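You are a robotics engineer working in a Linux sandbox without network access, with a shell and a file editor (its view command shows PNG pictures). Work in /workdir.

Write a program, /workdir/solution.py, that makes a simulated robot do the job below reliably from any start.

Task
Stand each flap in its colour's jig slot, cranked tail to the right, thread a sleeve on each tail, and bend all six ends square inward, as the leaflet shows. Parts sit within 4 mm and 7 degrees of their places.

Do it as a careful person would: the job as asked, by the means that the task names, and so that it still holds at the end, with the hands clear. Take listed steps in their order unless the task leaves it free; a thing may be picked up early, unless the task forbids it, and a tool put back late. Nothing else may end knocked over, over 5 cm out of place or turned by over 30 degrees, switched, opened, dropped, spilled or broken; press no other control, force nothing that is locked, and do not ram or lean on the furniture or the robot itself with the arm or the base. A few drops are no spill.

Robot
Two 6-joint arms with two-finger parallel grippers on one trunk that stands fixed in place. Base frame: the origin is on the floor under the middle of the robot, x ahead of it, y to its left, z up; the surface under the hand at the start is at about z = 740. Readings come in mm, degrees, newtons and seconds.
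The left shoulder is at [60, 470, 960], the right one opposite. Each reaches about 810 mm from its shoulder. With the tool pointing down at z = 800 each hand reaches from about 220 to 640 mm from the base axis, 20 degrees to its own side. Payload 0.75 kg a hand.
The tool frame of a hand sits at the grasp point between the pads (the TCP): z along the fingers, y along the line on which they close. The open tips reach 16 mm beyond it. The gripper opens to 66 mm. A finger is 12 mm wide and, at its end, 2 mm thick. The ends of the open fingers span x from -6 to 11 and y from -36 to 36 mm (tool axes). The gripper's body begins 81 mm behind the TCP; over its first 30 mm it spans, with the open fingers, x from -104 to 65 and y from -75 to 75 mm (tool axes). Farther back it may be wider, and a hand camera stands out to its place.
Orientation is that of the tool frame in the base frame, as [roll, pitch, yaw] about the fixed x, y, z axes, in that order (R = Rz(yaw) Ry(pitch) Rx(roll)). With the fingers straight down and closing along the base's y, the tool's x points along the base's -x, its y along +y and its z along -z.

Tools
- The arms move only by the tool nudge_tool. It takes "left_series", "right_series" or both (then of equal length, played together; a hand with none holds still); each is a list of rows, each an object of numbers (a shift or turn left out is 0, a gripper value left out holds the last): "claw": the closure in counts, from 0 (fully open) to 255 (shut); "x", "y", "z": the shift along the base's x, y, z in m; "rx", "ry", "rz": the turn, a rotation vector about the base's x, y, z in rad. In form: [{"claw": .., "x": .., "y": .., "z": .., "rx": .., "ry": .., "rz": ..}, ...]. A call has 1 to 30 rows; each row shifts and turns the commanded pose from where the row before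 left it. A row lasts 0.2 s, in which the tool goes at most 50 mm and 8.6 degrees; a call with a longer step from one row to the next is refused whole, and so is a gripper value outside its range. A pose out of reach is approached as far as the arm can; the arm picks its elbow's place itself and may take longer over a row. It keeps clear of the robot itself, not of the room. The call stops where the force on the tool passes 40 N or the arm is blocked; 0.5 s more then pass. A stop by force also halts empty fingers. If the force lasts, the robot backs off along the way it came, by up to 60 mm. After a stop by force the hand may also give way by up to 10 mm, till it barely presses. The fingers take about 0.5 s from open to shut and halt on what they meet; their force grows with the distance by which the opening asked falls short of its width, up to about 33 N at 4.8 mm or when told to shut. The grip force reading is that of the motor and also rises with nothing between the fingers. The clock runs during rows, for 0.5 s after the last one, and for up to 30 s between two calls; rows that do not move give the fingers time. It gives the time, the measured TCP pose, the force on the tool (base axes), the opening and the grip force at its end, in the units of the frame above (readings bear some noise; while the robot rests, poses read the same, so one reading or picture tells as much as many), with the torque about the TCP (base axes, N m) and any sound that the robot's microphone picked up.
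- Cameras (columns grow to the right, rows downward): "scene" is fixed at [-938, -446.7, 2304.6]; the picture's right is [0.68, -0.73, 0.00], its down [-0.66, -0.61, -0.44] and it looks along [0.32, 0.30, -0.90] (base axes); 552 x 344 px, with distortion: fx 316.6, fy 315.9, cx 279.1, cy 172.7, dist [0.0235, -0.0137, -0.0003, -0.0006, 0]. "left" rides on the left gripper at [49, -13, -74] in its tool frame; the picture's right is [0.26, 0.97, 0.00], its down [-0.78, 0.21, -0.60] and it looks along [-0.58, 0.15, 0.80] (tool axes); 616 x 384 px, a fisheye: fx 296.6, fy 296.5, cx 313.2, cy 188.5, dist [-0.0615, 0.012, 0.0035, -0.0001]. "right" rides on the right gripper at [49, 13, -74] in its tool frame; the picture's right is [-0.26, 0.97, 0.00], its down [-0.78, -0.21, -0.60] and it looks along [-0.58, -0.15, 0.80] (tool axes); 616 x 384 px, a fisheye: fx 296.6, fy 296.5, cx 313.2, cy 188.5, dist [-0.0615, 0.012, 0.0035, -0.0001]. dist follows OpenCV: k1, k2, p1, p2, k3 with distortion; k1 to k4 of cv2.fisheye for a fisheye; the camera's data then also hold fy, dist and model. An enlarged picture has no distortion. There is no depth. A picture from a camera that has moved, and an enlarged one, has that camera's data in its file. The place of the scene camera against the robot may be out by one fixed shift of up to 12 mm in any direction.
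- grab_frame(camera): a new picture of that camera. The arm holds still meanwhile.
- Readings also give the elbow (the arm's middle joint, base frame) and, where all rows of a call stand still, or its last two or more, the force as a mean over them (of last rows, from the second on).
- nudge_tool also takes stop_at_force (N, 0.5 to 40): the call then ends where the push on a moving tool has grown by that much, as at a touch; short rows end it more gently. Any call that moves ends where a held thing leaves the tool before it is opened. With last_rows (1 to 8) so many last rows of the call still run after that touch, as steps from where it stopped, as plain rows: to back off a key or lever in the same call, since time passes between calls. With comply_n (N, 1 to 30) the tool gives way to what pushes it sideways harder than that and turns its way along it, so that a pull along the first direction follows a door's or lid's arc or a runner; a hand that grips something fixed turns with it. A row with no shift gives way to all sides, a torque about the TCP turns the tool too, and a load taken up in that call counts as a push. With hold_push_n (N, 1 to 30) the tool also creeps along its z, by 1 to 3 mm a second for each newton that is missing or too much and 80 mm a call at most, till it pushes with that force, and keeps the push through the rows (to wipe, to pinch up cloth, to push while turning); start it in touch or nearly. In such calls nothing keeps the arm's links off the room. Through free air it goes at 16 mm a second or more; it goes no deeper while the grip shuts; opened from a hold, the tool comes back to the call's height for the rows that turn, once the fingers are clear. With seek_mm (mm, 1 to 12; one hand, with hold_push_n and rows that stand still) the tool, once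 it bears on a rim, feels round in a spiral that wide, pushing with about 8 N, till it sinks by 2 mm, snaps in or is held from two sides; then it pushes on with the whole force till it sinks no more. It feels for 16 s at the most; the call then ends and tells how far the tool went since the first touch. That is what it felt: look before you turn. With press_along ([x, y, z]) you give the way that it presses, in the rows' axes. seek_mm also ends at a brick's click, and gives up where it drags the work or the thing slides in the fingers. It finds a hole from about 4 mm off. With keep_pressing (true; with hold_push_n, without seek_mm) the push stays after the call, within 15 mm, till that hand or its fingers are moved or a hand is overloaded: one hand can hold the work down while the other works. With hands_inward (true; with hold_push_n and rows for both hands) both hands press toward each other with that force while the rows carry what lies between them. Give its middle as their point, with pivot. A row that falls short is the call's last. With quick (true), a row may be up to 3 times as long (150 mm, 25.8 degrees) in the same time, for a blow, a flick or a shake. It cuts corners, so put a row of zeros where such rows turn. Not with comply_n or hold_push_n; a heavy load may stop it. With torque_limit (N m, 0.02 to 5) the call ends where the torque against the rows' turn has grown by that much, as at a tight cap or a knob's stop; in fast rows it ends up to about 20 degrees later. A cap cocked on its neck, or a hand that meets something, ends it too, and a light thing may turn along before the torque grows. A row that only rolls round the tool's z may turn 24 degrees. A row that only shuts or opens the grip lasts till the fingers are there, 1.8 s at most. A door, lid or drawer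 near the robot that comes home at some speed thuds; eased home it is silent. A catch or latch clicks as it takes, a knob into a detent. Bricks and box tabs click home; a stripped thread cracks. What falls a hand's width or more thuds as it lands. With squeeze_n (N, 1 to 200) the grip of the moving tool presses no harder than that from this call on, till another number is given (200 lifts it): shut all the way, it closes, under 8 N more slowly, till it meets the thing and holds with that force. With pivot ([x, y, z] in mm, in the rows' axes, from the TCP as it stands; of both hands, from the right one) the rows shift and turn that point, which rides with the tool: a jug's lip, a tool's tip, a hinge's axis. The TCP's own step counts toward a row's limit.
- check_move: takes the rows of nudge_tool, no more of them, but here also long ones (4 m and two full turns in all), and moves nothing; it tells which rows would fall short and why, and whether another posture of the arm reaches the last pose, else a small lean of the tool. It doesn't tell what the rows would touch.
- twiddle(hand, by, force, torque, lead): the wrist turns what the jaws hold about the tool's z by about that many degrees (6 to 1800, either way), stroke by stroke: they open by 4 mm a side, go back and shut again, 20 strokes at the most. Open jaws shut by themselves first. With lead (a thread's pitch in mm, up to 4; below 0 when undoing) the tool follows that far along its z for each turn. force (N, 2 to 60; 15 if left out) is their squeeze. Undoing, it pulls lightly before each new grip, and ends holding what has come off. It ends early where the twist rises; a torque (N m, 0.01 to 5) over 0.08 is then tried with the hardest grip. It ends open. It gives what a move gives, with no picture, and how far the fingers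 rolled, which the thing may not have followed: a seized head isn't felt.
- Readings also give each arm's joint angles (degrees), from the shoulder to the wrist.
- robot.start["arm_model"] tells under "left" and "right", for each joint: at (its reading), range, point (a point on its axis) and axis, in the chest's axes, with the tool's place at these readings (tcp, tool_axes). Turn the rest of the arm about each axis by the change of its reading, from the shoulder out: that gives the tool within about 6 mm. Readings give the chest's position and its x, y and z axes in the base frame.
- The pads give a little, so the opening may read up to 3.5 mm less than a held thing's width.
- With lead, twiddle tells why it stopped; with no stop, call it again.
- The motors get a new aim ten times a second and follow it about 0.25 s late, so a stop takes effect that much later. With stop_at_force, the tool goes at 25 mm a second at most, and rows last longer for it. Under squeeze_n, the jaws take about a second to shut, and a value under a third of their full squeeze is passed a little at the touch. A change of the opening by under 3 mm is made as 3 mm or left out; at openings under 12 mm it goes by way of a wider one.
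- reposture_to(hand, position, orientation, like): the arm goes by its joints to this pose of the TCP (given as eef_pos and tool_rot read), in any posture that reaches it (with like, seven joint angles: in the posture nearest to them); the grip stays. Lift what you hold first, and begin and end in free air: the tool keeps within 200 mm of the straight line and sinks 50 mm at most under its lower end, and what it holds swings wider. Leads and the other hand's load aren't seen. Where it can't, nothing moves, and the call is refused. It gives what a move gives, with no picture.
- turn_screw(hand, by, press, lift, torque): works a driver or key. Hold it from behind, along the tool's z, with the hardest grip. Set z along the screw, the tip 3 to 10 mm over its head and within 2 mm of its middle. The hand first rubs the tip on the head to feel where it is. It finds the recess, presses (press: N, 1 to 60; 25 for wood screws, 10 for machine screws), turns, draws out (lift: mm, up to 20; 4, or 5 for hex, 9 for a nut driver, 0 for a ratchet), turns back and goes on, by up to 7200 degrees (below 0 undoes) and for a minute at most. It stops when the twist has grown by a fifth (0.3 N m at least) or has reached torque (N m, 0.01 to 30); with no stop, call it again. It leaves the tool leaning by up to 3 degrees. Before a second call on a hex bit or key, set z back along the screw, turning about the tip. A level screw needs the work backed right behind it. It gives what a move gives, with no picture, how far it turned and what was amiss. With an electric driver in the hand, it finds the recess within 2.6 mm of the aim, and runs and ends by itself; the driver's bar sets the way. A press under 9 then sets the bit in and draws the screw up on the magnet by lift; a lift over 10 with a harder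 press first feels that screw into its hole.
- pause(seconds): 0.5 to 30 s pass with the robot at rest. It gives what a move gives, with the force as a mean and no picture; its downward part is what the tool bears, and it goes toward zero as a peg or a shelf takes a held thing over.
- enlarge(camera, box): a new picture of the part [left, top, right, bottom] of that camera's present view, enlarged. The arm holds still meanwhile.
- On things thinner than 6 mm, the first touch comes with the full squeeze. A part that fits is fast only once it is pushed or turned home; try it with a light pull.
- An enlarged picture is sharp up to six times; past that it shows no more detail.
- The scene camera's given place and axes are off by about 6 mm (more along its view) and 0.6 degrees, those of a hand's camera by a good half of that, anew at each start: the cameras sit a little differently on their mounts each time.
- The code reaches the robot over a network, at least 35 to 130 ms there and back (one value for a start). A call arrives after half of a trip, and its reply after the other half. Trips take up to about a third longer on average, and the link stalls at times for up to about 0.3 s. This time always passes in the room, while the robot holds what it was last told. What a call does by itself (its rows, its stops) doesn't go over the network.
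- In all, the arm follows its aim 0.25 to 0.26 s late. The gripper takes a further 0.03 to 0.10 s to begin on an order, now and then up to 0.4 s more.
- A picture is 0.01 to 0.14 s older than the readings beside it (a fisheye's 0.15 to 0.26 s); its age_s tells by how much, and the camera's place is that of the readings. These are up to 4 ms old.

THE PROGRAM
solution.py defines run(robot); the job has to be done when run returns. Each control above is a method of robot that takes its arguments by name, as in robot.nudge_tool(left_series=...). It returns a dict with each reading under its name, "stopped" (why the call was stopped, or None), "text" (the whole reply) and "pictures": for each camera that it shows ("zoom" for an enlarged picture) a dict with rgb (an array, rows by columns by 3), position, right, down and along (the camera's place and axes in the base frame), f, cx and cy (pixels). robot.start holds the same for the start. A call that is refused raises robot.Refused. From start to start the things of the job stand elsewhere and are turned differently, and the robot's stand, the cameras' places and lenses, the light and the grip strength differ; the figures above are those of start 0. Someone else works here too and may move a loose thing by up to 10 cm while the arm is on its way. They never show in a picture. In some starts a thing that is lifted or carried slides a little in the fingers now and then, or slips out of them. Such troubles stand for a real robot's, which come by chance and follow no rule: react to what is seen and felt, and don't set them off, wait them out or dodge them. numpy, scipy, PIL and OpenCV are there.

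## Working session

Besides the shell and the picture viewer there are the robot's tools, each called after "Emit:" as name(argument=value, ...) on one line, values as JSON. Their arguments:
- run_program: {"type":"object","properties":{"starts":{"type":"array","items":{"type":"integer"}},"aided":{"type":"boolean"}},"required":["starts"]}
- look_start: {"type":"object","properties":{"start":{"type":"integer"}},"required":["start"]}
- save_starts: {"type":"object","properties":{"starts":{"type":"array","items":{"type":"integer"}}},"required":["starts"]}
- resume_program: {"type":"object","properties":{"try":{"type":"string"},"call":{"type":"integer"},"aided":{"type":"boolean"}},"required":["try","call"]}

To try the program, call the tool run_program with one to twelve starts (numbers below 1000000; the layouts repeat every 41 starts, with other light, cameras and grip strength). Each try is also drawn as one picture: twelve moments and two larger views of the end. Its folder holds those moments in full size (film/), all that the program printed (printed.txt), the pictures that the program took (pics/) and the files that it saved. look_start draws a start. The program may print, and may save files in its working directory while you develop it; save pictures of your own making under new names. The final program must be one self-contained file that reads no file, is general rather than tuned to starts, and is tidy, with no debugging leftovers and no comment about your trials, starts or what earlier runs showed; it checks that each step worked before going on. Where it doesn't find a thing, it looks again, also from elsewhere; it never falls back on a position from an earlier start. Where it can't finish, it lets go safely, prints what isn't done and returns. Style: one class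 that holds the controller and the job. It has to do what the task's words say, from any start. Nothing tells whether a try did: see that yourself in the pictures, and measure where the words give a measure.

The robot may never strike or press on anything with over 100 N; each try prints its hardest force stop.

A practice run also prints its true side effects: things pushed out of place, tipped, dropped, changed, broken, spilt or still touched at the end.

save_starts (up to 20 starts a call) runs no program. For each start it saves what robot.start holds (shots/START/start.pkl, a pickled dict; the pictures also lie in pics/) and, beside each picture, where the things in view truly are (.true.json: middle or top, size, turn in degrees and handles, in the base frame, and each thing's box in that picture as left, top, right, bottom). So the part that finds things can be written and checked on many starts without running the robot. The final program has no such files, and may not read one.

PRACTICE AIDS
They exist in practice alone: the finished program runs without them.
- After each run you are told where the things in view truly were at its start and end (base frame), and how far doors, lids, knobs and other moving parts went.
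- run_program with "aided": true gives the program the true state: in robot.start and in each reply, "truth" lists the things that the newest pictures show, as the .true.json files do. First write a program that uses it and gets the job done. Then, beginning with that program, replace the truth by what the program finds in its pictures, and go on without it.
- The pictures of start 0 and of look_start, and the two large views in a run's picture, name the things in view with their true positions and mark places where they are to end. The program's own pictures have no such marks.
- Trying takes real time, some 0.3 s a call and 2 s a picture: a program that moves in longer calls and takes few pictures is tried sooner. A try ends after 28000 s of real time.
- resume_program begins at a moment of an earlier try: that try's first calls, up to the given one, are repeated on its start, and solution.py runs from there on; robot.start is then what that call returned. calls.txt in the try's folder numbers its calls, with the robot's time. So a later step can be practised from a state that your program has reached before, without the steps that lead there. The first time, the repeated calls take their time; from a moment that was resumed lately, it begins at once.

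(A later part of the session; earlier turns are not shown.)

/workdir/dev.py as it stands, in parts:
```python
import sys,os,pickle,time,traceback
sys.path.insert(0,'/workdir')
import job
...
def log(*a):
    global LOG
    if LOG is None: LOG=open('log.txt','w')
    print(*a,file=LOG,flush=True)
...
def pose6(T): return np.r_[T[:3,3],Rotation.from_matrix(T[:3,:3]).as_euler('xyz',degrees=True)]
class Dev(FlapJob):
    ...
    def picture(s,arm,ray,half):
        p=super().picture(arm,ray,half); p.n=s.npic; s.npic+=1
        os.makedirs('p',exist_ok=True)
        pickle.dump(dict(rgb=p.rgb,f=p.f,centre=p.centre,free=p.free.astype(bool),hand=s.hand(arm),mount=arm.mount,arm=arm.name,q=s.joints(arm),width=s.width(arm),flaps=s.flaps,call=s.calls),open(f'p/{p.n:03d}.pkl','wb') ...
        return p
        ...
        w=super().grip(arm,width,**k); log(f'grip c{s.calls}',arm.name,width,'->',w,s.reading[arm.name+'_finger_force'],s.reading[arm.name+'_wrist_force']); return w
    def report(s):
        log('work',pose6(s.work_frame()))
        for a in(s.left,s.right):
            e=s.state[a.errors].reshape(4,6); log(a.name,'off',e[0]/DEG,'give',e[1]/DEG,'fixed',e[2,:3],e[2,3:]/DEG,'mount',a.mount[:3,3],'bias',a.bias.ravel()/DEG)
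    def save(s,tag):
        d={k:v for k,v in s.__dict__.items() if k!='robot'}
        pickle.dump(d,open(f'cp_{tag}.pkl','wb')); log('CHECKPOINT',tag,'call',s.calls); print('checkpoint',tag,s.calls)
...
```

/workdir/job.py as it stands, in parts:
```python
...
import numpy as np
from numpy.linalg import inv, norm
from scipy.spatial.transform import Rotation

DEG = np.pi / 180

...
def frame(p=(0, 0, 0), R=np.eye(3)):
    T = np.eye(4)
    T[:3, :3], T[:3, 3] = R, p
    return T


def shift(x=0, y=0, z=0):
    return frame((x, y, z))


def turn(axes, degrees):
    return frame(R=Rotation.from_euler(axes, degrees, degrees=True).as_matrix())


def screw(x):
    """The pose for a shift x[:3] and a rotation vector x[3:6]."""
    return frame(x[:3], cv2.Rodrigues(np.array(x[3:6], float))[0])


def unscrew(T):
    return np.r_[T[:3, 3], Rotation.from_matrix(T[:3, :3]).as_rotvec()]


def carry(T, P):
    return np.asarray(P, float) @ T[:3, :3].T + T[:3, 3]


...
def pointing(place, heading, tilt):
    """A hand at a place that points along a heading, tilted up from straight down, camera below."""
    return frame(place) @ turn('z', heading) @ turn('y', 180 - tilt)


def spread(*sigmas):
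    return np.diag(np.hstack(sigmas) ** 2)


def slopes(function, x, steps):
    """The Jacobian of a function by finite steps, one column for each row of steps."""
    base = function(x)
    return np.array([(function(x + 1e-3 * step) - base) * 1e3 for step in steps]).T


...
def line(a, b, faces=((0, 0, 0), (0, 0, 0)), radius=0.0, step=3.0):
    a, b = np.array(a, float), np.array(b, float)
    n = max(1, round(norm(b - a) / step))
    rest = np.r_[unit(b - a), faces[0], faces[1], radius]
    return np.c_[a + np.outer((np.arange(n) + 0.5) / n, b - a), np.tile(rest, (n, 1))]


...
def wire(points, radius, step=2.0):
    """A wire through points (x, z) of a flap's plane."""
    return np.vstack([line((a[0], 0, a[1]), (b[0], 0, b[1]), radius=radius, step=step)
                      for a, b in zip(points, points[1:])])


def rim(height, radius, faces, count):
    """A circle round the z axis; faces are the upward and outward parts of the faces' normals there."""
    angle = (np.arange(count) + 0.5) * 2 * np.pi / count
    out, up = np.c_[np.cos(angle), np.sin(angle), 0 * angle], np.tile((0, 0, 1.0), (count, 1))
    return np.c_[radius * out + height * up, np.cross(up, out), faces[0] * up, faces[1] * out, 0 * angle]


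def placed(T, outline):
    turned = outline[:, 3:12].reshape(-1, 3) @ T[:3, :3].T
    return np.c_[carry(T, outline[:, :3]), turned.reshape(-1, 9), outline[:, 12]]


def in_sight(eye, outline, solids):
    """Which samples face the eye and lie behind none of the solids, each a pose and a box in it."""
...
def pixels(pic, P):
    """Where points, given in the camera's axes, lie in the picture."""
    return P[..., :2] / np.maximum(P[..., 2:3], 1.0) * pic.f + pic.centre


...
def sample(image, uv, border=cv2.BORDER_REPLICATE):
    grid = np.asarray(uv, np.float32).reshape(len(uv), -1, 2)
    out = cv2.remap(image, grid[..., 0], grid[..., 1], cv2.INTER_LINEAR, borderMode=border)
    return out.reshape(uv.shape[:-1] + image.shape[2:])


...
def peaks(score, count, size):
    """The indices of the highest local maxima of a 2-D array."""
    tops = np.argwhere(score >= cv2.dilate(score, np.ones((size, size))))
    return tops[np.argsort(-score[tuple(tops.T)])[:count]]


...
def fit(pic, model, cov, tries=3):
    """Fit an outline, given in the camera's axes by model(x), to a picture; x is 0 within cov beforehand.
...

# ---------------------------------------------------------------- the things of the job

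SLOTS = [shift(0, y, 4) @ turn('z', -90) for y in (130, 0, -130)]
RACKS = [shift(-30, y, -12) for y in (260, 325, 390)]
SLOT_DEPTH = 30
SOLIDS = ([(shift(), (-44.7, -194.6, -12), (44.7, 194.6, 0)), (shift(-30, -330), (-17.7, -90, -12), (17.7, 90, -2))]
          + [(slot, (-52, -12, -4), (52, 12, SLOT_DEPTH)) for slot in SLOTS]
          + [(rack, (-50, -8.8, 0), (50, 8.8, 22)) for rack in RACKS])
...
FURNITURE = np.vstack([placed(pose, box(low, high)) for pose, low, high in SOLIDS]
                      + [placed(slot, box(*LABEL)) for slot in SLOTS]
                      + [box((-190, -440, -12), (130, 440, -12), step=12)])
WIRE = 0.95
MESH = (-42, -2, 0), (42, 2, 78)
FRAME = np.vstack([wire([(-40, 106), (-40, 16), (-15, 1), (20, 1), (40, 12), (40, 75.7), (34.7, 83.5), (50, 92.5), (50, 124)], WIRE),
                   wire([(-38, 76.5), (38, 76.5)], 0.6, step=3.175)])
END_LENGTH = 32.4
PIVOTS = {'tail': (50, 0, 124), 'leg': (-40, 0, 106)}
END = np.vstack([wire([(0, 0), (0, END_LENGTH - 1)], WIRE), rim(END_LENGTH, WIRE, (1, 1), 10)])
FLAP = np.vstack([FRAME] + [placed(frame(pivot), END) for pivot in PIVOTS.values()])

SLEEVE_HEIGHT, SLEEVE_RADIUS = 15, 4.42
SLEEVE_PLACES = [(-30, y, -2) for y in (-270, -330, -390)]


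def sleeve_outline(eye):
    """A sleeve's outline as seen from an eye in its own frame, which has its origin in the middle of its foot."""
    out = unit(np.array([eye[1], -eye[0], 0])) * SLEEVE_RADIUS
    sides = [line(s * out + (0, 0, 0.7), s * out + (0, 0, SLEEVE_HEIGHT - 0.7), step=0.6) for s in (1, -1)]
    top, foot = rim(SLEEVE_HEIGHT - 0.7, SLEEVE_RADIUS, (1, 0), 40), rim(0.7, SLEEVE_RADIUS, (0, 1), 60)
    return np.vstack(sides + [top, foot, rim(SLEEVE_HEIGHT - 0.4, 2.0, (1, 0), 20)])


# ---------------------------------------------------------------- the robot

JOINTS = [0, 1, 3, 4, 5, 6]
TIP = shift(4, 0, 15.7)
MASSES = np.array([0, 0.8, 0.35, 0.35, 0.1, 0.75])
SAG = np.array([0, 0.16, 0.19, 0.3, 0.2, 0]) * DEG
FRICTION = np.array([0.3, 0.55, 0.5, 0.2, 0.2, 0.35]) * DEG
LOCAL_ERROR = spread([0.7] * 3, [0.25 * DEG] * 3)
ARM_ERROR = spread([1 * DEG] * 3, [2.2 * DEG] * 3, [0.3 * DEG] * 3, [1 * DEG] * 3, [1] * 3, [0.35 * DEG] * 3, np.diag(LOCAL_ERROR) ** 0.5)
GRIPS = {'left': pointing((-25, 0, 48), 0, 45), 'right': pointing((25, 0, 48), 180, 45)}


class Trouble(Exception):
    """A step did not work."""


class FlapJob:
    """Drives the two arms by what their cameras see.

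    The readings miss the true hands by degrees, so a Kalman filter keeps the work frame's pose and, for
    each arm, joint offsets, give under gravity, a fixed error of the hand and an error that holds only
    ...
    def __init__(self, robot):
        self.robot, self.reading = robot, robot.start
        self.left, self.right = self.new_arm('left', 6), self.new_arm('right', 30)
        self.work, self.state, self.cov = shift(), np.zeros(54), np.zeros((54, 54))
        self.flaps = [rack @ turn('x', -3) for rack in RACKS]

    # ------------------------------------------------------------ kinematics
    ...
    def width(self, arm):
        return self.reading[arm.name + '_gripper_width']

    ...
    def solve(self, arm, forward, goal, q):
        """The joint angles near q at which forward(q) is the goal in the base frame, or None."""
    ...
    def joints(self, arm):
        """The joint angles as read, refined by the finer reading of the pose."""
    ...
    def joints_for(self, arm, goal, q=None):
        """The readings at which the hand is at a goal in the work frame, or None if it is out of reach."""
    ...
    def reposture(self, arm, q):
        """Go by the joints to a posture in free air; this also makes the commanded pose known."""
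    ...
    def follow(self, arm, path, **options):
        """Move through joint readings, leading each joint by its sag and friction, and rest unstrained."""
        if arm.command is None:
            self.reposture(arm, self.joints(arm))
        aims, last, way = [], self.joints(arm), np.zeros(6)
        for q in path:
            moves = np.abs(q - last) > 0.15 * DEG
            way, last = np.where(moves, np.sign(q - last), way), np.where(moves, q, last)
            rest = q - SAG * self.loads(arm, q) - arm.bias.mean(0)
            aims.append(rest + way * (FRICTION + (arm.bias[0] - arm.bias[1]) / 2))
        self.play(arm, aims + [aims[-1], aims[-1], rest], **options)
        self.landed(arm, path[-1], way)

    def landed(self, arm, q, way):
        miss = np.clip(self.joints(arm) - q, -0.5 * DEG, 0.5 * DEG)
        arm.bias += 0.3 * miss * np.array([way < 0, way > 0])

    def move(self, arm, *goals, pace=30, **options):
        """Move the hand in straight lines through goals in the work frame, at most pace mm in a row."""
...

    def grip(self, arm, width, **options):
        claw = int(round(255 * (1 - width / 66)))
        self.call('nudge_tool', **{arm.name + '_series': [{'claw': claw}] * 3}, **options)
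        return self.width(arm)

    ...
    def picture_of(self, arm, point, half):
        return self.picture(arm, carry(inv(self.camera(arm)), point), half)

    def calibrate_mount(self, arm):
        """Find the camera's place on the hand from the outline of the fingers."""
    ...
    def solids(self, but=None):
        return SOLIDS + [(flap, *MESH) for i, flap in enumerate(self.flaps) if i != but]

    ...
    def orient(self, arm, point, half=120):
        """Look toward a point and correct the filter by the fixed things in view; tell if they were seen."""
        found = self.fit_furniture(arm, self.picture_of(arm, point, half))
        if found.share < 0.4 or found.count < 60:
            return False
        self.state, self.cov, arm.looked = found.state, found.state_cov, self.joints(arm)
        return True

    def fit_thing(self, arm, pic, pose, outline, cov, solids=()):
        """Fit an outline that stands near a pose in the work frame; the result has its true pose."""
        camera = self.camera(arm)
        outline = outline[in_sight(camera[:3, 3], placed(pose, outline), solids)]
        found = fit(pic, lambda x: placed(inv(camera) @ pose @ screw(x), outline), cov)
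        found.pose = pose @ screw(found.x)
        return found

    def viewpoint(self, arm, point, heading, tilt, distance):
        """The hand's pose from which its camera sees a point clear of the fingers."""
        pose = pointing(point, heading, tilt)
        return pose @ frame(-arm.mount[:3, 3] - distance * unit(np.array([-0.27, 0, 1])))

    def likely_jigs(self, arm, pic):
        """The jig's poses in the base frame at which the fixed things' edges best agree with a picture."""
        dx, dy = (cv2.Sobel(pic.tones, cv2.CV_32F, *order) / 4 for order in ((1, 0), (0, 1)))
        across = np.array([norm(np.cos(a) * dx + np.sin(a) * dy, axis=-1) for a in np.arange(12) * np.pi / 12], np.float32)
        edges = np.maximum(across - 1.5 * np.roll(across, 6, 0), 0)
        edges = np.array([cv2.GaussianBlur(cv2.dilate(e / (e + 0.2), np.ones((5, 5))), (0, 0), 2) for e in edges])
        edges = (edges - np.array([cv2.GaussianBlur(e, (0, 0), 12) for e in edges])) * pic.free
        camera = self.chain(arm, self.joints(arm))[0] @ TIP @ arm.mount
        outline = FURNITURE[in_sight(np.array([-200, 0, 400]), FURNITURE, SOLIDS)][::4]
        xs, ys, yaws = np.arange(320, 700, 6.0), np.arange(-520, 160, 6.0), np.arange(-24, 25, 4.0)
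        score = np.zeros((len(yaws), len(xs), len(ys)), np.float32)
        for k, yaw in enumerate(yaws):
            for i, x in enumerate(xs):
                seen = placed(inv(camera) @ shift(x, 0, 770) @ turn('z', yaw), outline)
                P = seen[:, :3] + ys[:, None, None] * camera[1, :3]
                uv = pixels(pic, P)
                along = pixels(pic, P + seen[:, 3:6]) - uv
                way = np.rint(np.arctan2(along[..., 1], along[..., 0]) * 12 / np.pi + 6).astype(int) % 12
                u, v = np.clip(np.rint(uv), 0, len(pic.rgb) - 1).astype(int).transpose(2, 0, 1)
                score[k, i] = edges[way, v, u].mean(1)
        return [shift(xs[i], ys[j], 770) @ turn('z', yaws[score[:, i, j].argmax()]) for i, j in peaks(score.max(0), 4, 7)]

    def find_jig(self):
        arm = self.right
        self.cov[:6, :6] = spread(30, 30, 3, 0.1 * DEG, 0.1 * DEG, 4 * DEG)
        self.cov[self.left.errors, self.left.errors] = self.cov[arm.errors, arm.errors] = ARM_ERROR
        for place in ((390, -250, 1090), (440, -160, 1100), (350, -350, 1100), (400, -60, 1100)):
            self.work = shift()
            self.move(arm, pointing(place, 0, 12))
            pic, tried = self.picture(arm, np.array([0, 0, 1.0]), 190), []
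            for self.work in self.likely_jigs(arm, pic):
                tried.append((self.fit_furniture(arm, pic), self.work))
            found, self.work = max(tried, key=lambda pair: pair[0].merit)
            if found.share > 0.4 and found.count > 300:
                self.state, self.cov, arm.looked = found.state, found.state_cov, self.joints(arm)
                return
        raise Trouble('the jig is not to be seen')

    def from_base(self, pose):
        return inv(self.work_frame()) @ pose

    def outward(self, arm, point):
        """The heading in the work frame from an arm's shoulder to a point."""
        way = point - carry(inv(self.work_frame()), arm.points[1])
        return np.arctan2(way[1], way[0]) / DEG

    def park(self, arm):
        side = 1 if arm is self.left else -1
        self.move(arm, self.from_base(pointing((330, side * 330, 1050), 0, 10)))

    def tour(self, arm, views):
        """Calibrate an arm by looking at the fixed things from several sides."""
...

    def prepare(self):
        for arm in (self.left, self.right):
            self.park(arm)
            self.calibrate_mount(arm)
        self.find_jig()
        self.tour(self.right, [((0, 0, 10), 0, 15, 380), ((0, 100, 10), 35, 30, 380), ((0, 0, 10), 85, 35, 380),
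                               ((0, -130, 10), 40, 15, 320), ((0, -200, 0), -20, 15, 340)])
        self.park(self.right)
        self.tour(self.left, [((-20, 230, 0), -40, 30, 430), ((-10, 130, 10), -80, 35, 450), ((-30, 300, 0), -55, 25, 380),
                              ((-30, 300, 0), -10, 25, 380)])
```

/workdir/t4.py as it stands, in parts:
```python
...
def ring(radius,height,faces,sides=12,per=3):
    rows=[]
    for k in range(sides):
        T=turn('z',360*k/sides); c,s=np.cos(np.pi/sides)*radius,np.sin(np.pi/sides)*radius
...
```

```bash
cd /workdir; cp job.py old/job_a.py; python - <<'E'
s=open('job.py').read()

# --- helpers
s=s.replace('''def slopes(function, x, steps):''','''def about(point, cov):
    """The covariance of a pose whose turns in cov are about a point other than its origin."""
    jacobian = np.eye(len(cov))
    jacobian[:3, 3:6] = np.cross(np.eye(3), point)
    return jacobian @ cov @ jacobian.T


def slopes(function, x, steps):''')
a=s.index('def rim('); b=s.index('def placed(')
s=s[:a]+'''def ring(radius, height, faces, sides=12, per_side=3):
    """A regular polygon round the z axis; each face's normal is given by its outward and upward parts."""
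    x, y = radius * np.cos(np.pi / sides), radius * np.sin(np.pi / sides)
    side = line((x, -y, height), (x, y, height), [(out, 0, up) for out, up in faces], step=2 * y / per_side)
    return np.vstack([placed(turn('z', 360 * k / sides), side) for k in range(sides)])


'''+s[b:]
s=s.replace('''# ---------------------------------------------------------------- the things of the job
''','''def likely_poses(pic, camera, outline, poses, xs, ys, slack, count):
    """The poses, shifted over a grid, at which an outline lies best on a picture's edges, give or take slack pixels."""
    dx, dy = (cv2.Sobel(pic.tones, cv2.CV_32F, *order) / 4 for order in ((1, 0), (0, 1)))
    across = np.array([norm(np.cos(a) * dx + np.sin(a) * dy, axis=-1) for a in np.arange(12) * np.pi / 12], np.float32)
    edges = np.maximum(across - 1.5 * np.roll(across, 6, 0), 0)
    edges = [cv2.GaussianBlur(cv2.dilate(e / (e + 0.2), np.ones((2 * slack + 1,) * 2)), (0, 0), slack) for e in edges]
    edges = np.array([e - cv2.GaussianBlur(e, (0, 0), 12) for e in edges]) * pic.free
    score = np.zeros((len(poses), len(xs), len(ys)), np.float32)
    for k, pose in enumerate(poses):
        seen = placed(inv(camera) @ pose, outline(pose))
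        for i, x in enumerate(xs):
            P = seen[:, :3] + x * camera[0, :3] + ys[:, None, None] * camera[1, :3]
            uv = pixels(pic, P)
            along = pixels(pic, P + 0.1 * seen[:, 3:6]) - uv
            way = np.rint(np.arctan2(along[..., 1], along[..., 0]) * 12 / np.pi + 6).astype(int) % 12
            u, v = np.clip(np.rint(uv), 0, len(pic.rgb) - 1).astype(int).transpose(2, 0, 1)
            score[k, i] = edges[way, v, u].mean(1)
    return [shift(xs[i], ys[j]) @ poses[score[:, i, j].argmax()] for i, j in peaks(score.max(0), count, 7)]


# ---------------------------------------------------------------- the things of the job
''')
a=s.index('END_LENGTH = 32.4'); b=s.index('# ---------------------------------------------------------------- the robot')
s=s[:a]+'''END_LENGTH = 32.4
END = np.vstack([wire([(0, 0), (0, END_LENGTH - 1)], WIRE), ring(WIRE, END_LENGTH, ((0, 1), (1, 0)), 10, 1)])
TAIL, LEG = 0, 1
PIVOTS = [shift(50, 0, 124), shift(-40, 0, 106)]
INWARD = [-1, 1]
SLEEVE_SEAT = shift(50, 0, 101)

STRIP = np.array([-30, -330, -2])
SLEEVE_HALF, SLEEVE_RADIUS, CHAMFER = 7.58, 4.75, 0.77
SLEEVE_END = np.vstack([ring(SLEEVE_RADIUS, SLEEVE_HALF - CHAMFER, ((1, 0), (0.7, 0.7))),
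                        ring(4.07, SLEEVE_HALF, ((0, 1), (0, 1))),
                        ring(2.52, SLEEVE_HALF, ((0, 1), (0, 1)), per_side=2),
                        ring(2.15, SLEEVE_HALF - 0.39, ((-0.5, 0.85), (-0.5, 0.85)), per_side=2)])
SLEEVE = np.vstack([SLEEVE_END, placed(turn('x', 180), SLEEVE_END)])


def end_pose(end, bend):
    """The frame of a flap's end, bent inward by an angle in radians."""
    return PIVOTS[end] @ screw((0, 0, 0, 0, INWARD[end] * bend, 0))


def flap_outline(bends):
    return np.vstack([FRAME] + [placed(end_pose(end, bends[end]), END) for end in (TAIL, LEG)])


def sleeve_outline(eye):
    """A sleeve's outline as seen from an eye in its own frame, which has its origin in its middle."""
    angles = (np.arange(12) + 0.5) * np.pi / 6
    corners = SLEEVE_RADIUS * np.c_[np.cos(angles), np.sin(angles), 0 * angles]
    bearing = np.cross(corners, eye)[:, 2] / ((eye - corners)[:, :2] @ eye[:2] + 1e-6)
    length = np.array([0, 0, SLEEVE_HALF - CHAMFER])
    sides = [line(corners[k] - length, corners[k] + length, step=1) for k in (bearing.argmin(), bearing.argmax())]
    return np.vstack(sides + [SLEEVE[in_sight(eye, SLEEVE, ())]])


'''+s[b:]
s=s.replace('''GRIPS = {'left': pointing((-25, 0, 48), 0, 45), 'right': pointing((25, 0, 48), 180, 45)}
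''','''GRIPS = {'left': pointing((-25, 0, 48), 0, 45), 'right': pointing((25, 0, 48), 180, 45)}
PLIERS = pointing((0, 7, 20), 90, 90)
OVERHEAD = 205
''')
s=s.replace('''        self.flaps = [rack @ turn('x', -3) for rack in RACKS]
''','''        self.flaps = [SimpleNamespace(pose=rack @ turn('x', -3), bends=np.zeros(2), slot=None) for rack in RACKS]
''')
s=s.replace('''        return SOLIDS + [(flap, *MESH) for i, flap in enumerate(self.flaps) if i != but]''','''        return SOLIDS + [(flap.pose, *MESH) for flap in self.flaps if flap is not but]''')
s=s.replace('''            moves = np.abs(q - last) > 0.15 * DEG''','''            moves = np.abs(q - last) > 0.1 * DEG''')
s=s.replace('''        miss = np.clip(self.joints(arm) - q, -0.5 * DEG, 0.5 * DEG)
        arm.bias += 0.3 * miss * np.array([way < 0, way > 0])
''','''        """Check where a move has ended, and learn from its miss."""
        miss = self.joints(arm) - q
        if np.abs(miss).max() > 4 * DEG:
            arm.command = None
            raise Trouble(f'the {arm.name} arm did not get where it was sent')
        arm.bias += 0.25 * np.clip(miss, -0.4 * DEG, 0.4 * DEG) * np.array([way < 0, way > 0])
''')
s=s.replace('''    def grip(self, arm, width, **options):''','''    def travel(self, arm, goal):
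        """Go to a pose by way of a height at which the hand clears the flaps."""
        ways = [shift(z=OVERHEAD - pose[2, 3]) @ pose for pose in (self.hand(arm), goal) if pose[2, 3] < OVERHEAD - 5]
        self.move(arm, *ways, goal, pace=42)

    def swing(self, arm, point, target):
        """The readings at which a point of the hand is on a target if only the shoulder and the wrist move."""
        def spot(q):
            return carry(self.hand(arm, q), point)
        q, steps = self.joints(arm), np.eye(6)[[1, 3, 4]]
        for _ in range(3):
            q = q + np.linalg.solve(slopes(spot, q, steps), target - spot(q)) @ steps
        return q

    def take_aim(self, arm, point, target):
        """Set the wrist so that the shoulder alone will swing a point of the hand down onto a target."""
        for _ in range(10):
            now, q = self.joints(arm), self.swing(arm, point, target)
            now[1], q[1] = q[1], now[1]
            if norm((carry(self.hand(arm, now), point) - target)[:2]) < 0.45:
                return
            self.follow(arm, [q])

    def dip(self, arm, point, height):
        """Lower a point of the hand to a height by the shoulder alone, so that the other joints keep their aim."""
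        def level(q):
            return carry(self.hand(arm, q), point)[2:]
        q, step = self.joints(arm), np.eye(6)[1]
        change = (height - level(q)[0]) / slopes(level, q, [step])[0, 0] * step
        self.follow(arm, [q + part * change for part in (0.35, 0.7, 1)])

    def grip(self, arm, width, **options):''')
a=s.index('    def fit_thing('); b=s.index('    def viewpoint(')
s=s[:a]+'''    def see_flap(self, arm, flap, point, half, cov, bend=0.5):
        """Look round a point of a flap and correct its pose and bends; give the fit, or None if it isn't seen."""
        pic, camera = self.picture_of(arm, carry(flap.pose, point), half), self.camera(arm)
        shown = in_sight(camera[:3, 3], placed(flap.pose, flap_outline(flap.bends)), self.solids(but=flap))
        found = fit(pic, lambda x: placed(inv(camera) @ flap.pose @ screw(x), flap_outline(flap.bends + x[6:])[shown]),
                    block_diag(cov, spread(np.ones(2) * bend * DEG)))
        if found.share < 0.45 or found.count < 25:
            return None
        flap.pose, flap.bends = flap.pose @ screw(found.x), flap.bends + found.x[6:]
        found.cov, found.pic = found.cov[:6, :6], pic
        return found

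    def fit_sleeve(self, arm, pic, pose, cov):
        """The best fit of a sleeve near a pose, whichever way its flats are turned; it has the true pose."""
        camera, fits = self.camera(arm), []
        for roll in (0, 10, 20):
            rolled = turn('z', roll)
            outline = placed(rolled, sleeve_outline(carry(inv(pose @ rolled), camera[:3, 3])))
            fits.append(fit(pic, lambda x: placed(inv(camera) @ pose @ screw(x), outline), cov, tries=2))
        found = max(fits, key=lambda found: found.merit)
        found.pose = pose @ screw(found.x)
        return found

    def see_sleeve(self, arm, pose, cov, half, held=False):
        """The true pose of a sleeve that is near a pose, or None if it isn't seen."""
        pic = self.picture_of(arm, pose[:3, 3], half)
        if held:
            pic.free[4:-4, 4:-4] = 1
        found = self.fit_sleeve(arm, pic, pose, cov)
        return found.pose if found.share > 0.45 and found.count > 40 else None

'''+s[b:]
a=s.index('    def likely_jigs('); b=s.index('    def find_jig(')
s=s[:a]+s[b:]
s=s.replace('''            for self.work in self.likely_jigs(arm, pic):
''','''            outline = FURNITURE[in_sight(np.array([-200, 0, 400]), FURNITURE, SOLIDS)][::4]
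            poses = [shift(z=770) @ turn('z', yaw) for yaw in range(-24, 25, 4)]
            for self.work in likely_poses(pic, self.camera(arm), lambda pose: outline, poses,
                                          np.arange(320, 700, 6.0), np.arange(-520, 160, 6.0), 2, 4):
''')
s=s.replace("found.share > 0.4 and found.count > 300","found.share > 0.68 and found.count > 300")
s=s.replace("from numpy.linalg import inv, norm\n","from numpy.linalg import inv, norm\nfrom scipy.linalg import block_diag\nfrom scipy.optimize import linear_sum_assignment\n")
a=s.index('    def prepare(')
s=s[:a]+'''    def colour(self, arm, pic, points):
        return np.median(sample(pic.tones, pixels(pic, carry(inv(self.camera(arm)), points))[:, None])[:, 0], axis=0)

    def label_colours(self):
        arm, point = self.right, np.array([-28, 0, 0])
        self.move(arm, self.viewpoint(arm, point, 0, 15, 380))
        self.orient(arm, point, 150)
        pic = self.picture_of(arm, point, 150)
        return np.array([self.colour(arm, pic, carry(slot, line((-20, -28, -4), (20, -28, -4))[:, :3])) for slot in SLOTS])

    def flap_colour(self, flap):
        arm = self.left
        for heading in (None, -45, -15):
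            if heading is not None:
                self.travel(arm, self.viewpoint(arm, carry(flap.pose, (0, 0, 70)), heading, 35, 320))
                self.orient(arm, flap.pose[:3, 3], 130)
            found = self.see_flap(arm, flap, (0, 0, 80), 85, IN_RACK)
            if found:
                return self.colour(arm, found.pic, carry(flap.pose, line((-35, 0, 76.5), (35, 0, 76.5), step=1)[:, :3]))
        raise Trouble('a flap is not to be seen in its rack')

    def prepare(self):
        """Calibrate the cameras and the arms, and give each flap the slot of its colour."""
        for arm in (self.left, self.right):
            self.park(arm)
            self.calibrate_mount(arm)
        self.find_jig()
        self.tour(self.right, [((0, 100, 10), 35, 30, 380), ((0, 0, 10), 85, 35, 380), ((0, -130, 10), 40, 15, 320),
                               ((0, -200, 0), -20, 15, 340)])
        labels = self.label_colours()
        self.park(self.right)
        self.tour(self.left, [((-20, 230, 0), -40, 30, 430), ((-10, 130, 10), -80, 35, 450), ((-30, 300, 0), -55, 25, 380),
                              ((-30, 300, 0), -10, 25, 380), ((-30, 325, 50), -30, 35, 330)])
        meshes = np.array([self.flap_colour(flap) for flap in self.flaps])
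        unlike = norm((labels - labels.mean(0))[:, None] - (meshes - meshes.mean(0)), axis=-1) ** 2
        self.flaps = [self.flaps[i] for i in linear_sum_assignment(unlike)[1]]
        for flap, slot in zip(self.flaps, SLOTS):
            flap.slot = slot

    # ------------------------------------------------------------ standing the flaps in their slots

    def pick_flap(self, flap):
        """Take a flap out of its rack with the left hand; give its pose in the hand."""
        arm, middle = self.left, (0, 0, 70)
        self.grip(arm, 66)
        self.travel(arm, self.viewpoint(arm, carry(flap.pose, middle), -30, 35, 300))
        self.orient(arm, carry(flap.pose, middle), 130)
        found = self.see_flap(arm, flap, middle, 90, IN_RACK)
        need(found, 'a flap is not to be seen in its rack')
        self.grip(arm, 34)
        self.move(arm, flap.pose @ GRIPS['left'] @ shift(z=-80))
        self.orient(arm, flap.pose[:3, 3], 150)
        need(self.see_flap(arm, flap, middle, 120, found.cov + DRIFT), 'a flap is not where it was')
        self.move(arm, flap.pose @ GRIPS['left'], pace=15)
        need(self.grip(arm, 0) > 0.3, 'the left fingers missed a flap')
        hand = self.hand(arm)
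        held = inv(hand) @ flap.pose
        self.move(arm, shift(z=45) @ hand, pace=12)
        self.move(arm, shift(-100, 0, 190) @ hand, self.from_base(HANDOVER) @ inv(held))
        flap.pose = self.hand(arm) @ held
        need(self.width(arm) > 0.3, 'a flap slipped out of the left fingers')

    def hand_over(self, flap):
        """Pass a flap from the left hand to the right one; give its pose in that hand."""
        arm, middle = self.right, (0, 0, 75)
        self.grip(arm, 66)
        self.travel(arm, self.viewpoint(arm, carry(flap.pose, middle), 55, 50, 250))
        found = self.see_flap(arm, flap, middle, 115, about(GRIPS['left'][:3, 3], spread([4] * 3, 2 * DEG, 5 * DEG, 2 * DEG)))
        need(found, 'the flap in the left hand is not to be seen')
        self.grip(arm, 40)
        self.move(arm, flap.pose @ GRIPS['right'] @ shift(z=-70))
        found = self.see_flap(arm, flap, middle, 170, found.cov + 4 * DRIFT)
        need(found, 'the flap in the left hand is not to be seen')
        self.move(arm, flap.pose @ GRIPS['right'], pace=15)
        self.see_flap(arm, flap, (30, 0, 50), 190, found.cov + 2 * DRIFT)
        need(self.grip(arm, 0) > 0.3, 'the right fingers missed a flap')
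        held = inv(self.hand(arm)) @ flap.pose
        self.grip(self.left, 40)
        self.move(self.left, self.hand(self.left) @ shift(z=-70), self.from_base(PARKED['left']))
        return held

    def see_held_flap(self, flap, held):
        """Find the jig and the flap in the right hand afresh; give the flap's pose in the hand."""
        arm = self.right
        need(self.width(arm) > 0.3, 'a flap slipped out of the right fingers')
        flap.pose = self.hand(arm) @ held
        self.orient(arm, carry(flap.slot, (0, 0, SLOT_DEPTH)), 130)
        flap.pose = self.hand(arm) @ held
        cov = about(GRIPS['right'][:3, 3], spread(2.5, 0.7, 2.5, 1 * DEG, 4 * DEG, 1 * DEG))
        need(self.see_flap(arm, flap, (20, 0, 25), 130, cov), 'the flap in the right hand is not to be seen')
        return inv(self.hand(arm)) @ flap.pose

    def insert_flap(self, flap, held):
        arm, slot = self.right, flap.slot
        self.move(arm, shift(-70, 0, 170) @ slot @ inv(held), shift(z=60) @ slot @ inv(held))
        held = self.see_held_flap(flap, held)
        for _ in range(8):
            self.move(arm, shift(z=SLOT_DEPTH + 8) @ slot @ inv(held), pace=10)
            held = self.see_held_flap(flap, held)
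            foot, mouth = held[:3, 3], carry(slot, (0, 0, SLOT_DEPTH - 0.5))
            self.take_aim(arm, foot, mouth)
            self.dip(arm, foot, mouth[2] - 6)
            held = self.see_held_flap(flap, held)
            if carry(inv(slot), flap.pose[:3, 3])[2] < SLOT_DEPTH - 3.5:
                break
        else:
            raise Trouble('a flap does not go into its slot')
        self.move(arm, shift(z=1) @ slot @ inv(held), pace=8)
        self.grip(arm, 30)
        flap.pose = slot
        self.move(arm, self.hand(arm) @ shift(z=-70))

    def inspect_flap(self, flap):
        arm = self.right
        self.grip(arm, 66)
        self.move(arm, self.viewpoint(arm, carry(flap.pose, (0, 0, 80)), 30, 45, 280))
        self.orient(arm, carry(flap.slot, (0, 0, 20)), 130)
        need(self.see_flap(arm, flap, (0, 0, 80), 100, IN_SLOT), 'a flap is not to be seen in its slot')
        need(self.seated(flap), 'a flap does not sit in its slot')

    @staticmethod
    def seated(flap):
        error = unscrew(inv(flap.slot) @ flap.pose)
        return norm(error[:3]) < 4 and norm(error[3:]) < 6 * DEG

    def stand_flap(self, flap):
        self.pick_flap(flap)
        self.insert_flap(flap, self.hand_over(flap))
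        self.inspect_flap(flap)

    # ------------------------------------------------------------ threading the sleeves

    def find_sleeve(self):
        """The pose of the free sleeve nearest to the jig."""
        arm = self.right
        self.grip(arm, 66)
        self.travel(arm, self.viewpoint(arm, STRIP, self.outward(arm, STRIP) + 30, 15, 290))
        self.orient(arm, STRIP, 150)
        pic, camera = self.picture_of(arm, STRIP, 100), self.camera(arm)
        grid = np.arange(-110, 110.0)
        poses = likely_poses(pic, camera, lambda pose: sleeve_outline(carry(inv(pose), camera[:3, 3]))[::2],
                             [frame(STRIP) @ shift(z=SLEEVE_HALF)], grid, grid, 1, 6)
        fits = [self.fit_sleeve(arm, pic, pose, spread(1, 1, 2, [0.3 * DEG] * 3)) for pose in poses]
        found = [found.pose for found in fits if found.share > 0.55 and found.count > 80]
        need(found, 'no sleeve is to be seen')
        return max(found, key=lambda pose: pose[1, 3])

    def pick_sleeve(self):
        """Take a sleeve with the right hand; give its pose in the hand."""
        arm, sleeve = self.right, self.find_sleeve()
        grip = pointing((0, 0, 3.5), self.outward(arm, sleeve[:3, 3]) + 70, 30) @ shift(0.5, 0, 4)
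        self.grip(arm, 30)
        for back, doubt in ((110, 4), (30, 1.5)):
            self.move(arm, frame(sleeve[:3, 3]) @ grip @ shift(z=-back))
            self.orient(arm, sleeve[:3, 3], 140)
            sleeve = self.see_sleeve(arm, frame(sleeve[:3, 3]), spread([doubt] * 3, [0.3 * DEG] * 3), 45)
            need(sleeve is not None, 'a sleeve is not where it was')
        self.move(arm, frame(sleeve[:3, 3]) @ grip, pace=10)
        held = inv(self.hand(arm)) @ frame(sleeve[:3, 3])
        held[1, 3] = 0
        need(6 < self.grip(arm, 0) < 10, 'the fingers missed a sleeve')
        self.move(arm, shift(z=40) @ self.hand(arm))
        return self.see_held_sleeve(held)

    def see_held_sleeve(self, held):
        arm = self.right
        need(self.width(arm) > 6, 'a sleeve slipped out of the fingers')
        across = block_diag(held[:3, :3], held[:3, :3])
        cov = across.T @ spread(1.5, 0.3, 1.5, 1 * DEG, 4 * DEG, 1 * DEG) @ across
        sleeve = self.see_sleeve(arm, self.hand(arm) @ held, cov, 36, held=True)
        need(sleeve is not None, 'the sleeve in the hand is not to be seen')
        return inv(self.hand(arm)) @ sleeve

    def over_tail(self, flap, held, height):
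        """The hand's pose at which a held sleeve is in line with a flap's tail, its foot at a height over the tip."""
        line_up = flap.pose @ end_pose(TAIL, flap.bends[TAIL]) @ shift(z=END_LENGTH + SLEEVE_HALF + height)
        along = (line_up @ inv(held))[:3, 2]
        heading = self.outward(self.right, line_up[:3, 3]) - np.arctan2(along[1], along[0]) / DEG
        return line_up @ turn('z', heading) @ inv(held)

    def see_tail(self, flap, half, cov):
        """Find the jig and a flap afresh; give the tip of its tail."""
        self.orient(self.right, carry(flap.slot, (20, 0, SLOT_DEPTH)), 130)
        need(self.see_flap(self.right, flap, (35, 0, 115), half, cov), 'a tail is not to be seen')
        return carry(flap.pose @ end_pose(TAIL, flap.bends[TAIL]), (0, 0, END_LENGTH))

    def thread_sleeve(self, flap):
        arm, held = self.right, self.pick_sleeve()
        self.travel(arm, self.over_tail(flap, held, 25) @ shift(z=-60))
        self.see_tail(flap, 95, LEANING)
        held = self.see_held_sleeve(held)
        for attempt in range(10):
            self.move(arm, self.over_tail(flap, held, 7), pace=15)
            tip = self.see_tail(flap, 80, LEANING)
            held = self.see_held_sleeve(held)
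            foot = carry(held, (0, 0, -SLEEVE_HALF))
            self.take_aim(arm, foot, tip)
            self.dip(arm, foot, tip[2] - 6)
            tip = self.see_tail(flap, 80, LEANING)
            held = self.see_held_sleeve(held)
            inside = carry(inv(self.hand(arm) @ held), tip)
            if inside[2] > 3 - SLEEVE_HALF and norm(inside[:2]) < 3:
                break
            self.move(arm, shift(z=tip[2] + 7 - carry(self.hand(arm), foot)[2]) @ self.hand(arm), pace=15)
        else:
            raise Trouble('a sleeve does not go onto its tail')
        self.move(arm, self.over_tail(flap, held, -40), pace=10)
        self.grip(arm, 30)
        self.move(arm, shift(z=30) @ self.hand(arm) @ shift(z=-40))
        self.see_tail(flap, 90, LEANING)
        need(self.see_sleeve(arm, flap.pose @ SLEEVE_SEAT, spread(1, 1, 2, [5 * DEG] * 2, 0.1 * DEG), 36) is not None,
             'a sleeve is not on its tail')

    # ------------------------------------------------------------ bending the ends

    def pliers(self, flap, end, bend, back=0):
        """The hand's pose at which its fingers are round an end that is bent by an angle, or some way back."""
        return flap.pose @ end_pose(end, bend) @ PLIERS @ shift(z=-back)

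    def bend_end(self, flap, end):
        arm = self.right
        doubt = np.where(np.arange(2) == end, 4, 1)
        back = next((b for b in (65, 50, 38) if self.joints_for(arm, self.pliers(flap, end, 0, b)) is not None), 30)
        for _ in range(5):
            self.grip(arm, 50)
            self.move(arm, self.pliers(flap, end, flap.bends[end], back))
            if flap.bends[end] > 45 * DEG:
                self.orient(arm, carry(flap.slot, (0, 0, SLOT_DEPTH)), 150)
            need(self.see_flap(arm, flap, (0, 0, 115), 150, LEANING + about((0, 0, 120), 9 * DRIFT), doubt), 'an end is not to be seen')
            start = flap.bends[end]
            if abs(start - 90 * DEG) < 2.5 * DEG:
                return
            self.grip(arm, 20)
            self.move(arm, self.pliers(flap, end, start), pace=12)
            need(self.grip(arm, 0) > 0.3, 'the fingers missed an end')
            finish = (90 + 3 * np.sign(90 * DEG - start)) * DEG
            bends = np.linspace(start, finish, int(abs(finish - start) / (5 * DEG)) + 2)[1:]
            self.move(arm, *[self.pliers(flap, end, bend) for bend in bends])
            flap.bends[end] = 90 * DEG
            self.grip(arm, 12)
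            self.move(arm, self.hand(arm) @ shift(z=-25), pace=12)
        raise Trouble('an end does not come square')

    def bend_all(self):
        arm = self.right
        self.move(arm, shift(z=270 - self.hand(arm)[2, 3]) @ self.hand(arm))
        stage = SLOTS[0] @ pointing((50, -65, 265), 90, 90)
        q = self.joints_for(arm, stage, np.radians([30, 0, 120, 0, -60, 0]))
        need(q is not None, 'the ends are out of reach')
        self.reposture(arm, q)
        for end in (TAIL, LEG):
            for flap in self.flaps:
                self.bend_end(flap, end)
'''
s=s.replace('''class Trouble(Exception):
    """A step did not work."""
''','''class Trouble(Exception):
    """A step did not work."""


def need(condition, trouble):
    if not condition:
        raise Trouble(trouble)
''')
s=s.replace('''OVERHEAD = 205
''','''OVERHEAD = 205
PARKED = {'left': pointing((330, 330, 1050), 0, 10), 'right': pointing((330, -330, 1050), 0, 10)}
HANDOVER = shift(400, 0, 950) @ turn('z', -90)

IN_RACK = spread(2, 1, 0.5, 2 * DEG, 1 * DEG, 1 * DEG)
IN_SLOT = spread([2] * 3, 2 * DEG, 1 * DEG, 1 * DEG)
LEANING = about((0, 0, 10), spread(1, 0.5, 0.3, 2 * DEG, 0.3 * DEG, 0.5 * DEG))
DRIFT = spread([0.5] * 3, [0.3 * DEG] * 3)
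''')
s=s.replace('''        side = 1 if arm is self.left else -1
        self.move(arm, self.from_base(pointing((330, side * 330, 1050), 0, 10)))''','''        self.move(arm, self.from_base(PARKED[arm.name]))''')
open('job.py','w').write(s)
d=open('dev.py').read()
d=d.replace("flaps=s.flaps,","flaps=[(f.pose,f.bends.copy()) for f in s.flaps],")
d=d.replace('''    def report(s):''','''    def dip(s,arm,point,height):
        a=carry(s.hand(arm),point); tg=s.target; q=s.swing(arm,point,tg); n=s.joints(arm); n[1]=q[1]; m0=carry(s.hand(arm,n),point)-tg
        super().dip(arm,point,height)
        q=s.swing(arm,point,tg); n=s.joints(arm); n[1]=q[1]; m1=carry(s.hand(arm,n),point)-tg
        log('DIP from',(a-tg).round(2),'aimed',m0.round(2),'after',m1.round(2),'depth',(carry(s.hand(arm),point)-tg)[2].round(2))
    def take_aim(s,arm,point,target):
        s.target=target; super().take_aim(arm,point,target)
    def colour(s,*a):
        c=super().colour(*a); log('colour',c); return c
    def report(s):''')
open('dev.py','w').write(d)
E
cat > solution.py <<'E'
import sys; sys.path.insert(0,'/workdir')
from dev import *
def run(robot):
    j=Dev(robot)
    try:
        j.prepare(); j.report(); j.save('prep')
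        for i,f in enumerate(j.flaps):
            j.stand_flap(f); log('STOOD',pose6(inv(f.slot)@f.pose)); j.save(f'stood{i}')
        for i,f in enumerate(j.flaps):
            j.thread_sleeve(f); j.save(f'sleeved{i}')
        j.bend_all(); log([f.bends/DEG for f in j.flaps])
    except Exception as e:
        log(traceback.format_exc()); print('FAILED',e)
    j.report()
E
python -c "
import dev"
```

```text
(no output)
```

Emit:
run_program(starts=[0])

```text
start 0: the program ran to its end; ended at 248 s after 166 calls; force stops 0; side effects: none; picture: runs/020_start0/film.png
truly, at the start (base frame, mm): green leaf flap middle [435.0, 88.0, 820.0], turned 0.0 degrees; barrel sleeve middle [430.0, -510.0, 775.0], turned -90.0 degrees; white leaf flap middle [435.0, 23.0, 820.0], turned 0.0 degrees; barrel sleeve middle [430.0, -570.0, 775.0], turned -90.0 degrees; black leaf flap middle [435.0, 153.0, 820.0], turned 0.0 degrees; barrel sleeve middle [430.0, -630.0, 775.0], turned -90.0 degrees; black flap leg end middle [390.0, 155.0, 880.0], turned to -0.0 degrees (shut -110.0, open 110.0); green flap leg end middle [390.0, 90.0, 880.0], turned to -0.0 degrees (shut -110.0, open 110.0); white flap leg end middle [390.0, 25.0, 880.0], turned to 0.0 degrees (shut -110.0, open 110.0); flap jig middle [460.0, -240.0, 781.0], turned -90.0 degrees; flap work board middle [430.0, -240.0, 760.0], turned -90.0 degrees
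truly, at the end (base frame, mm): green leaf flap middle [458.0, -115.0, 836.0], turned -90.0 degrees; barrel sleeve middle [430.0, -510.0, 775.0], turned -90.0 degrees; white leaf flap middle [462.0, -245.0, 836.0], turned -90.0 degrees; barrel sleeve middle [430.0, -570.0, 775.0], turned -90.0 degrees; black leaf flap middle [461.0, -382.0, 838.0], turned -90.0 degrees; barrel sleeve middle [430.0, -630.0, 775.0], turned -90.0 degrees; black flap tail end middle [462.0, -445.0, 903.0], turned to 0.0 degrees (shut -110.0, open 110.0); black flap leg end middle [462.0, -353.0, 907.0], turned to -0.0 degrees (shut -110.0, open 110.0); white flap tail end middle [466.0, -290.0, 914.0], turned to 0.0 degrees (shut -110.0, open 110.0); flap jig middle [460.0, -240.0, 781.0], turned -90.0 degrees; flap work board middle [430.0, -240.0, 760.0], turned -90.0 degrees
truly, parts that move: black flap leg end turns from -110 (shut) to 110 (open) degrees: -0 at the start, -0 to -0 on the way, -0 at the end; green flap leg end turns from -110 (shut) to 110 (open) degrees: -0 at the start, -0 to -0 on the way, 0 at the end; white flap leg end turns from -110 (shut) to 110 (open) degrees: 0 at the start, 0 to 0 on the way, 0 at the end; white flap tail end turns from -110 (shut) to 110 (open) degrees: -0 at the start, -0 to -0 on the way, 0 at the end; black flap tail end turns from -110 (shut) to 110 (open) degrees: 0 at the start, 0 to 0 on the way, 0 at the end; green flap tail end turns from -110 (shut) to 110 (open) degrees: 0 at the start, 0 to 0 on the way, -0 at the end
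checkpoint prep 41
checkpoint stood0 84
checkpoint stood1 124
FAILED a flap is not to be seen in its slot
```

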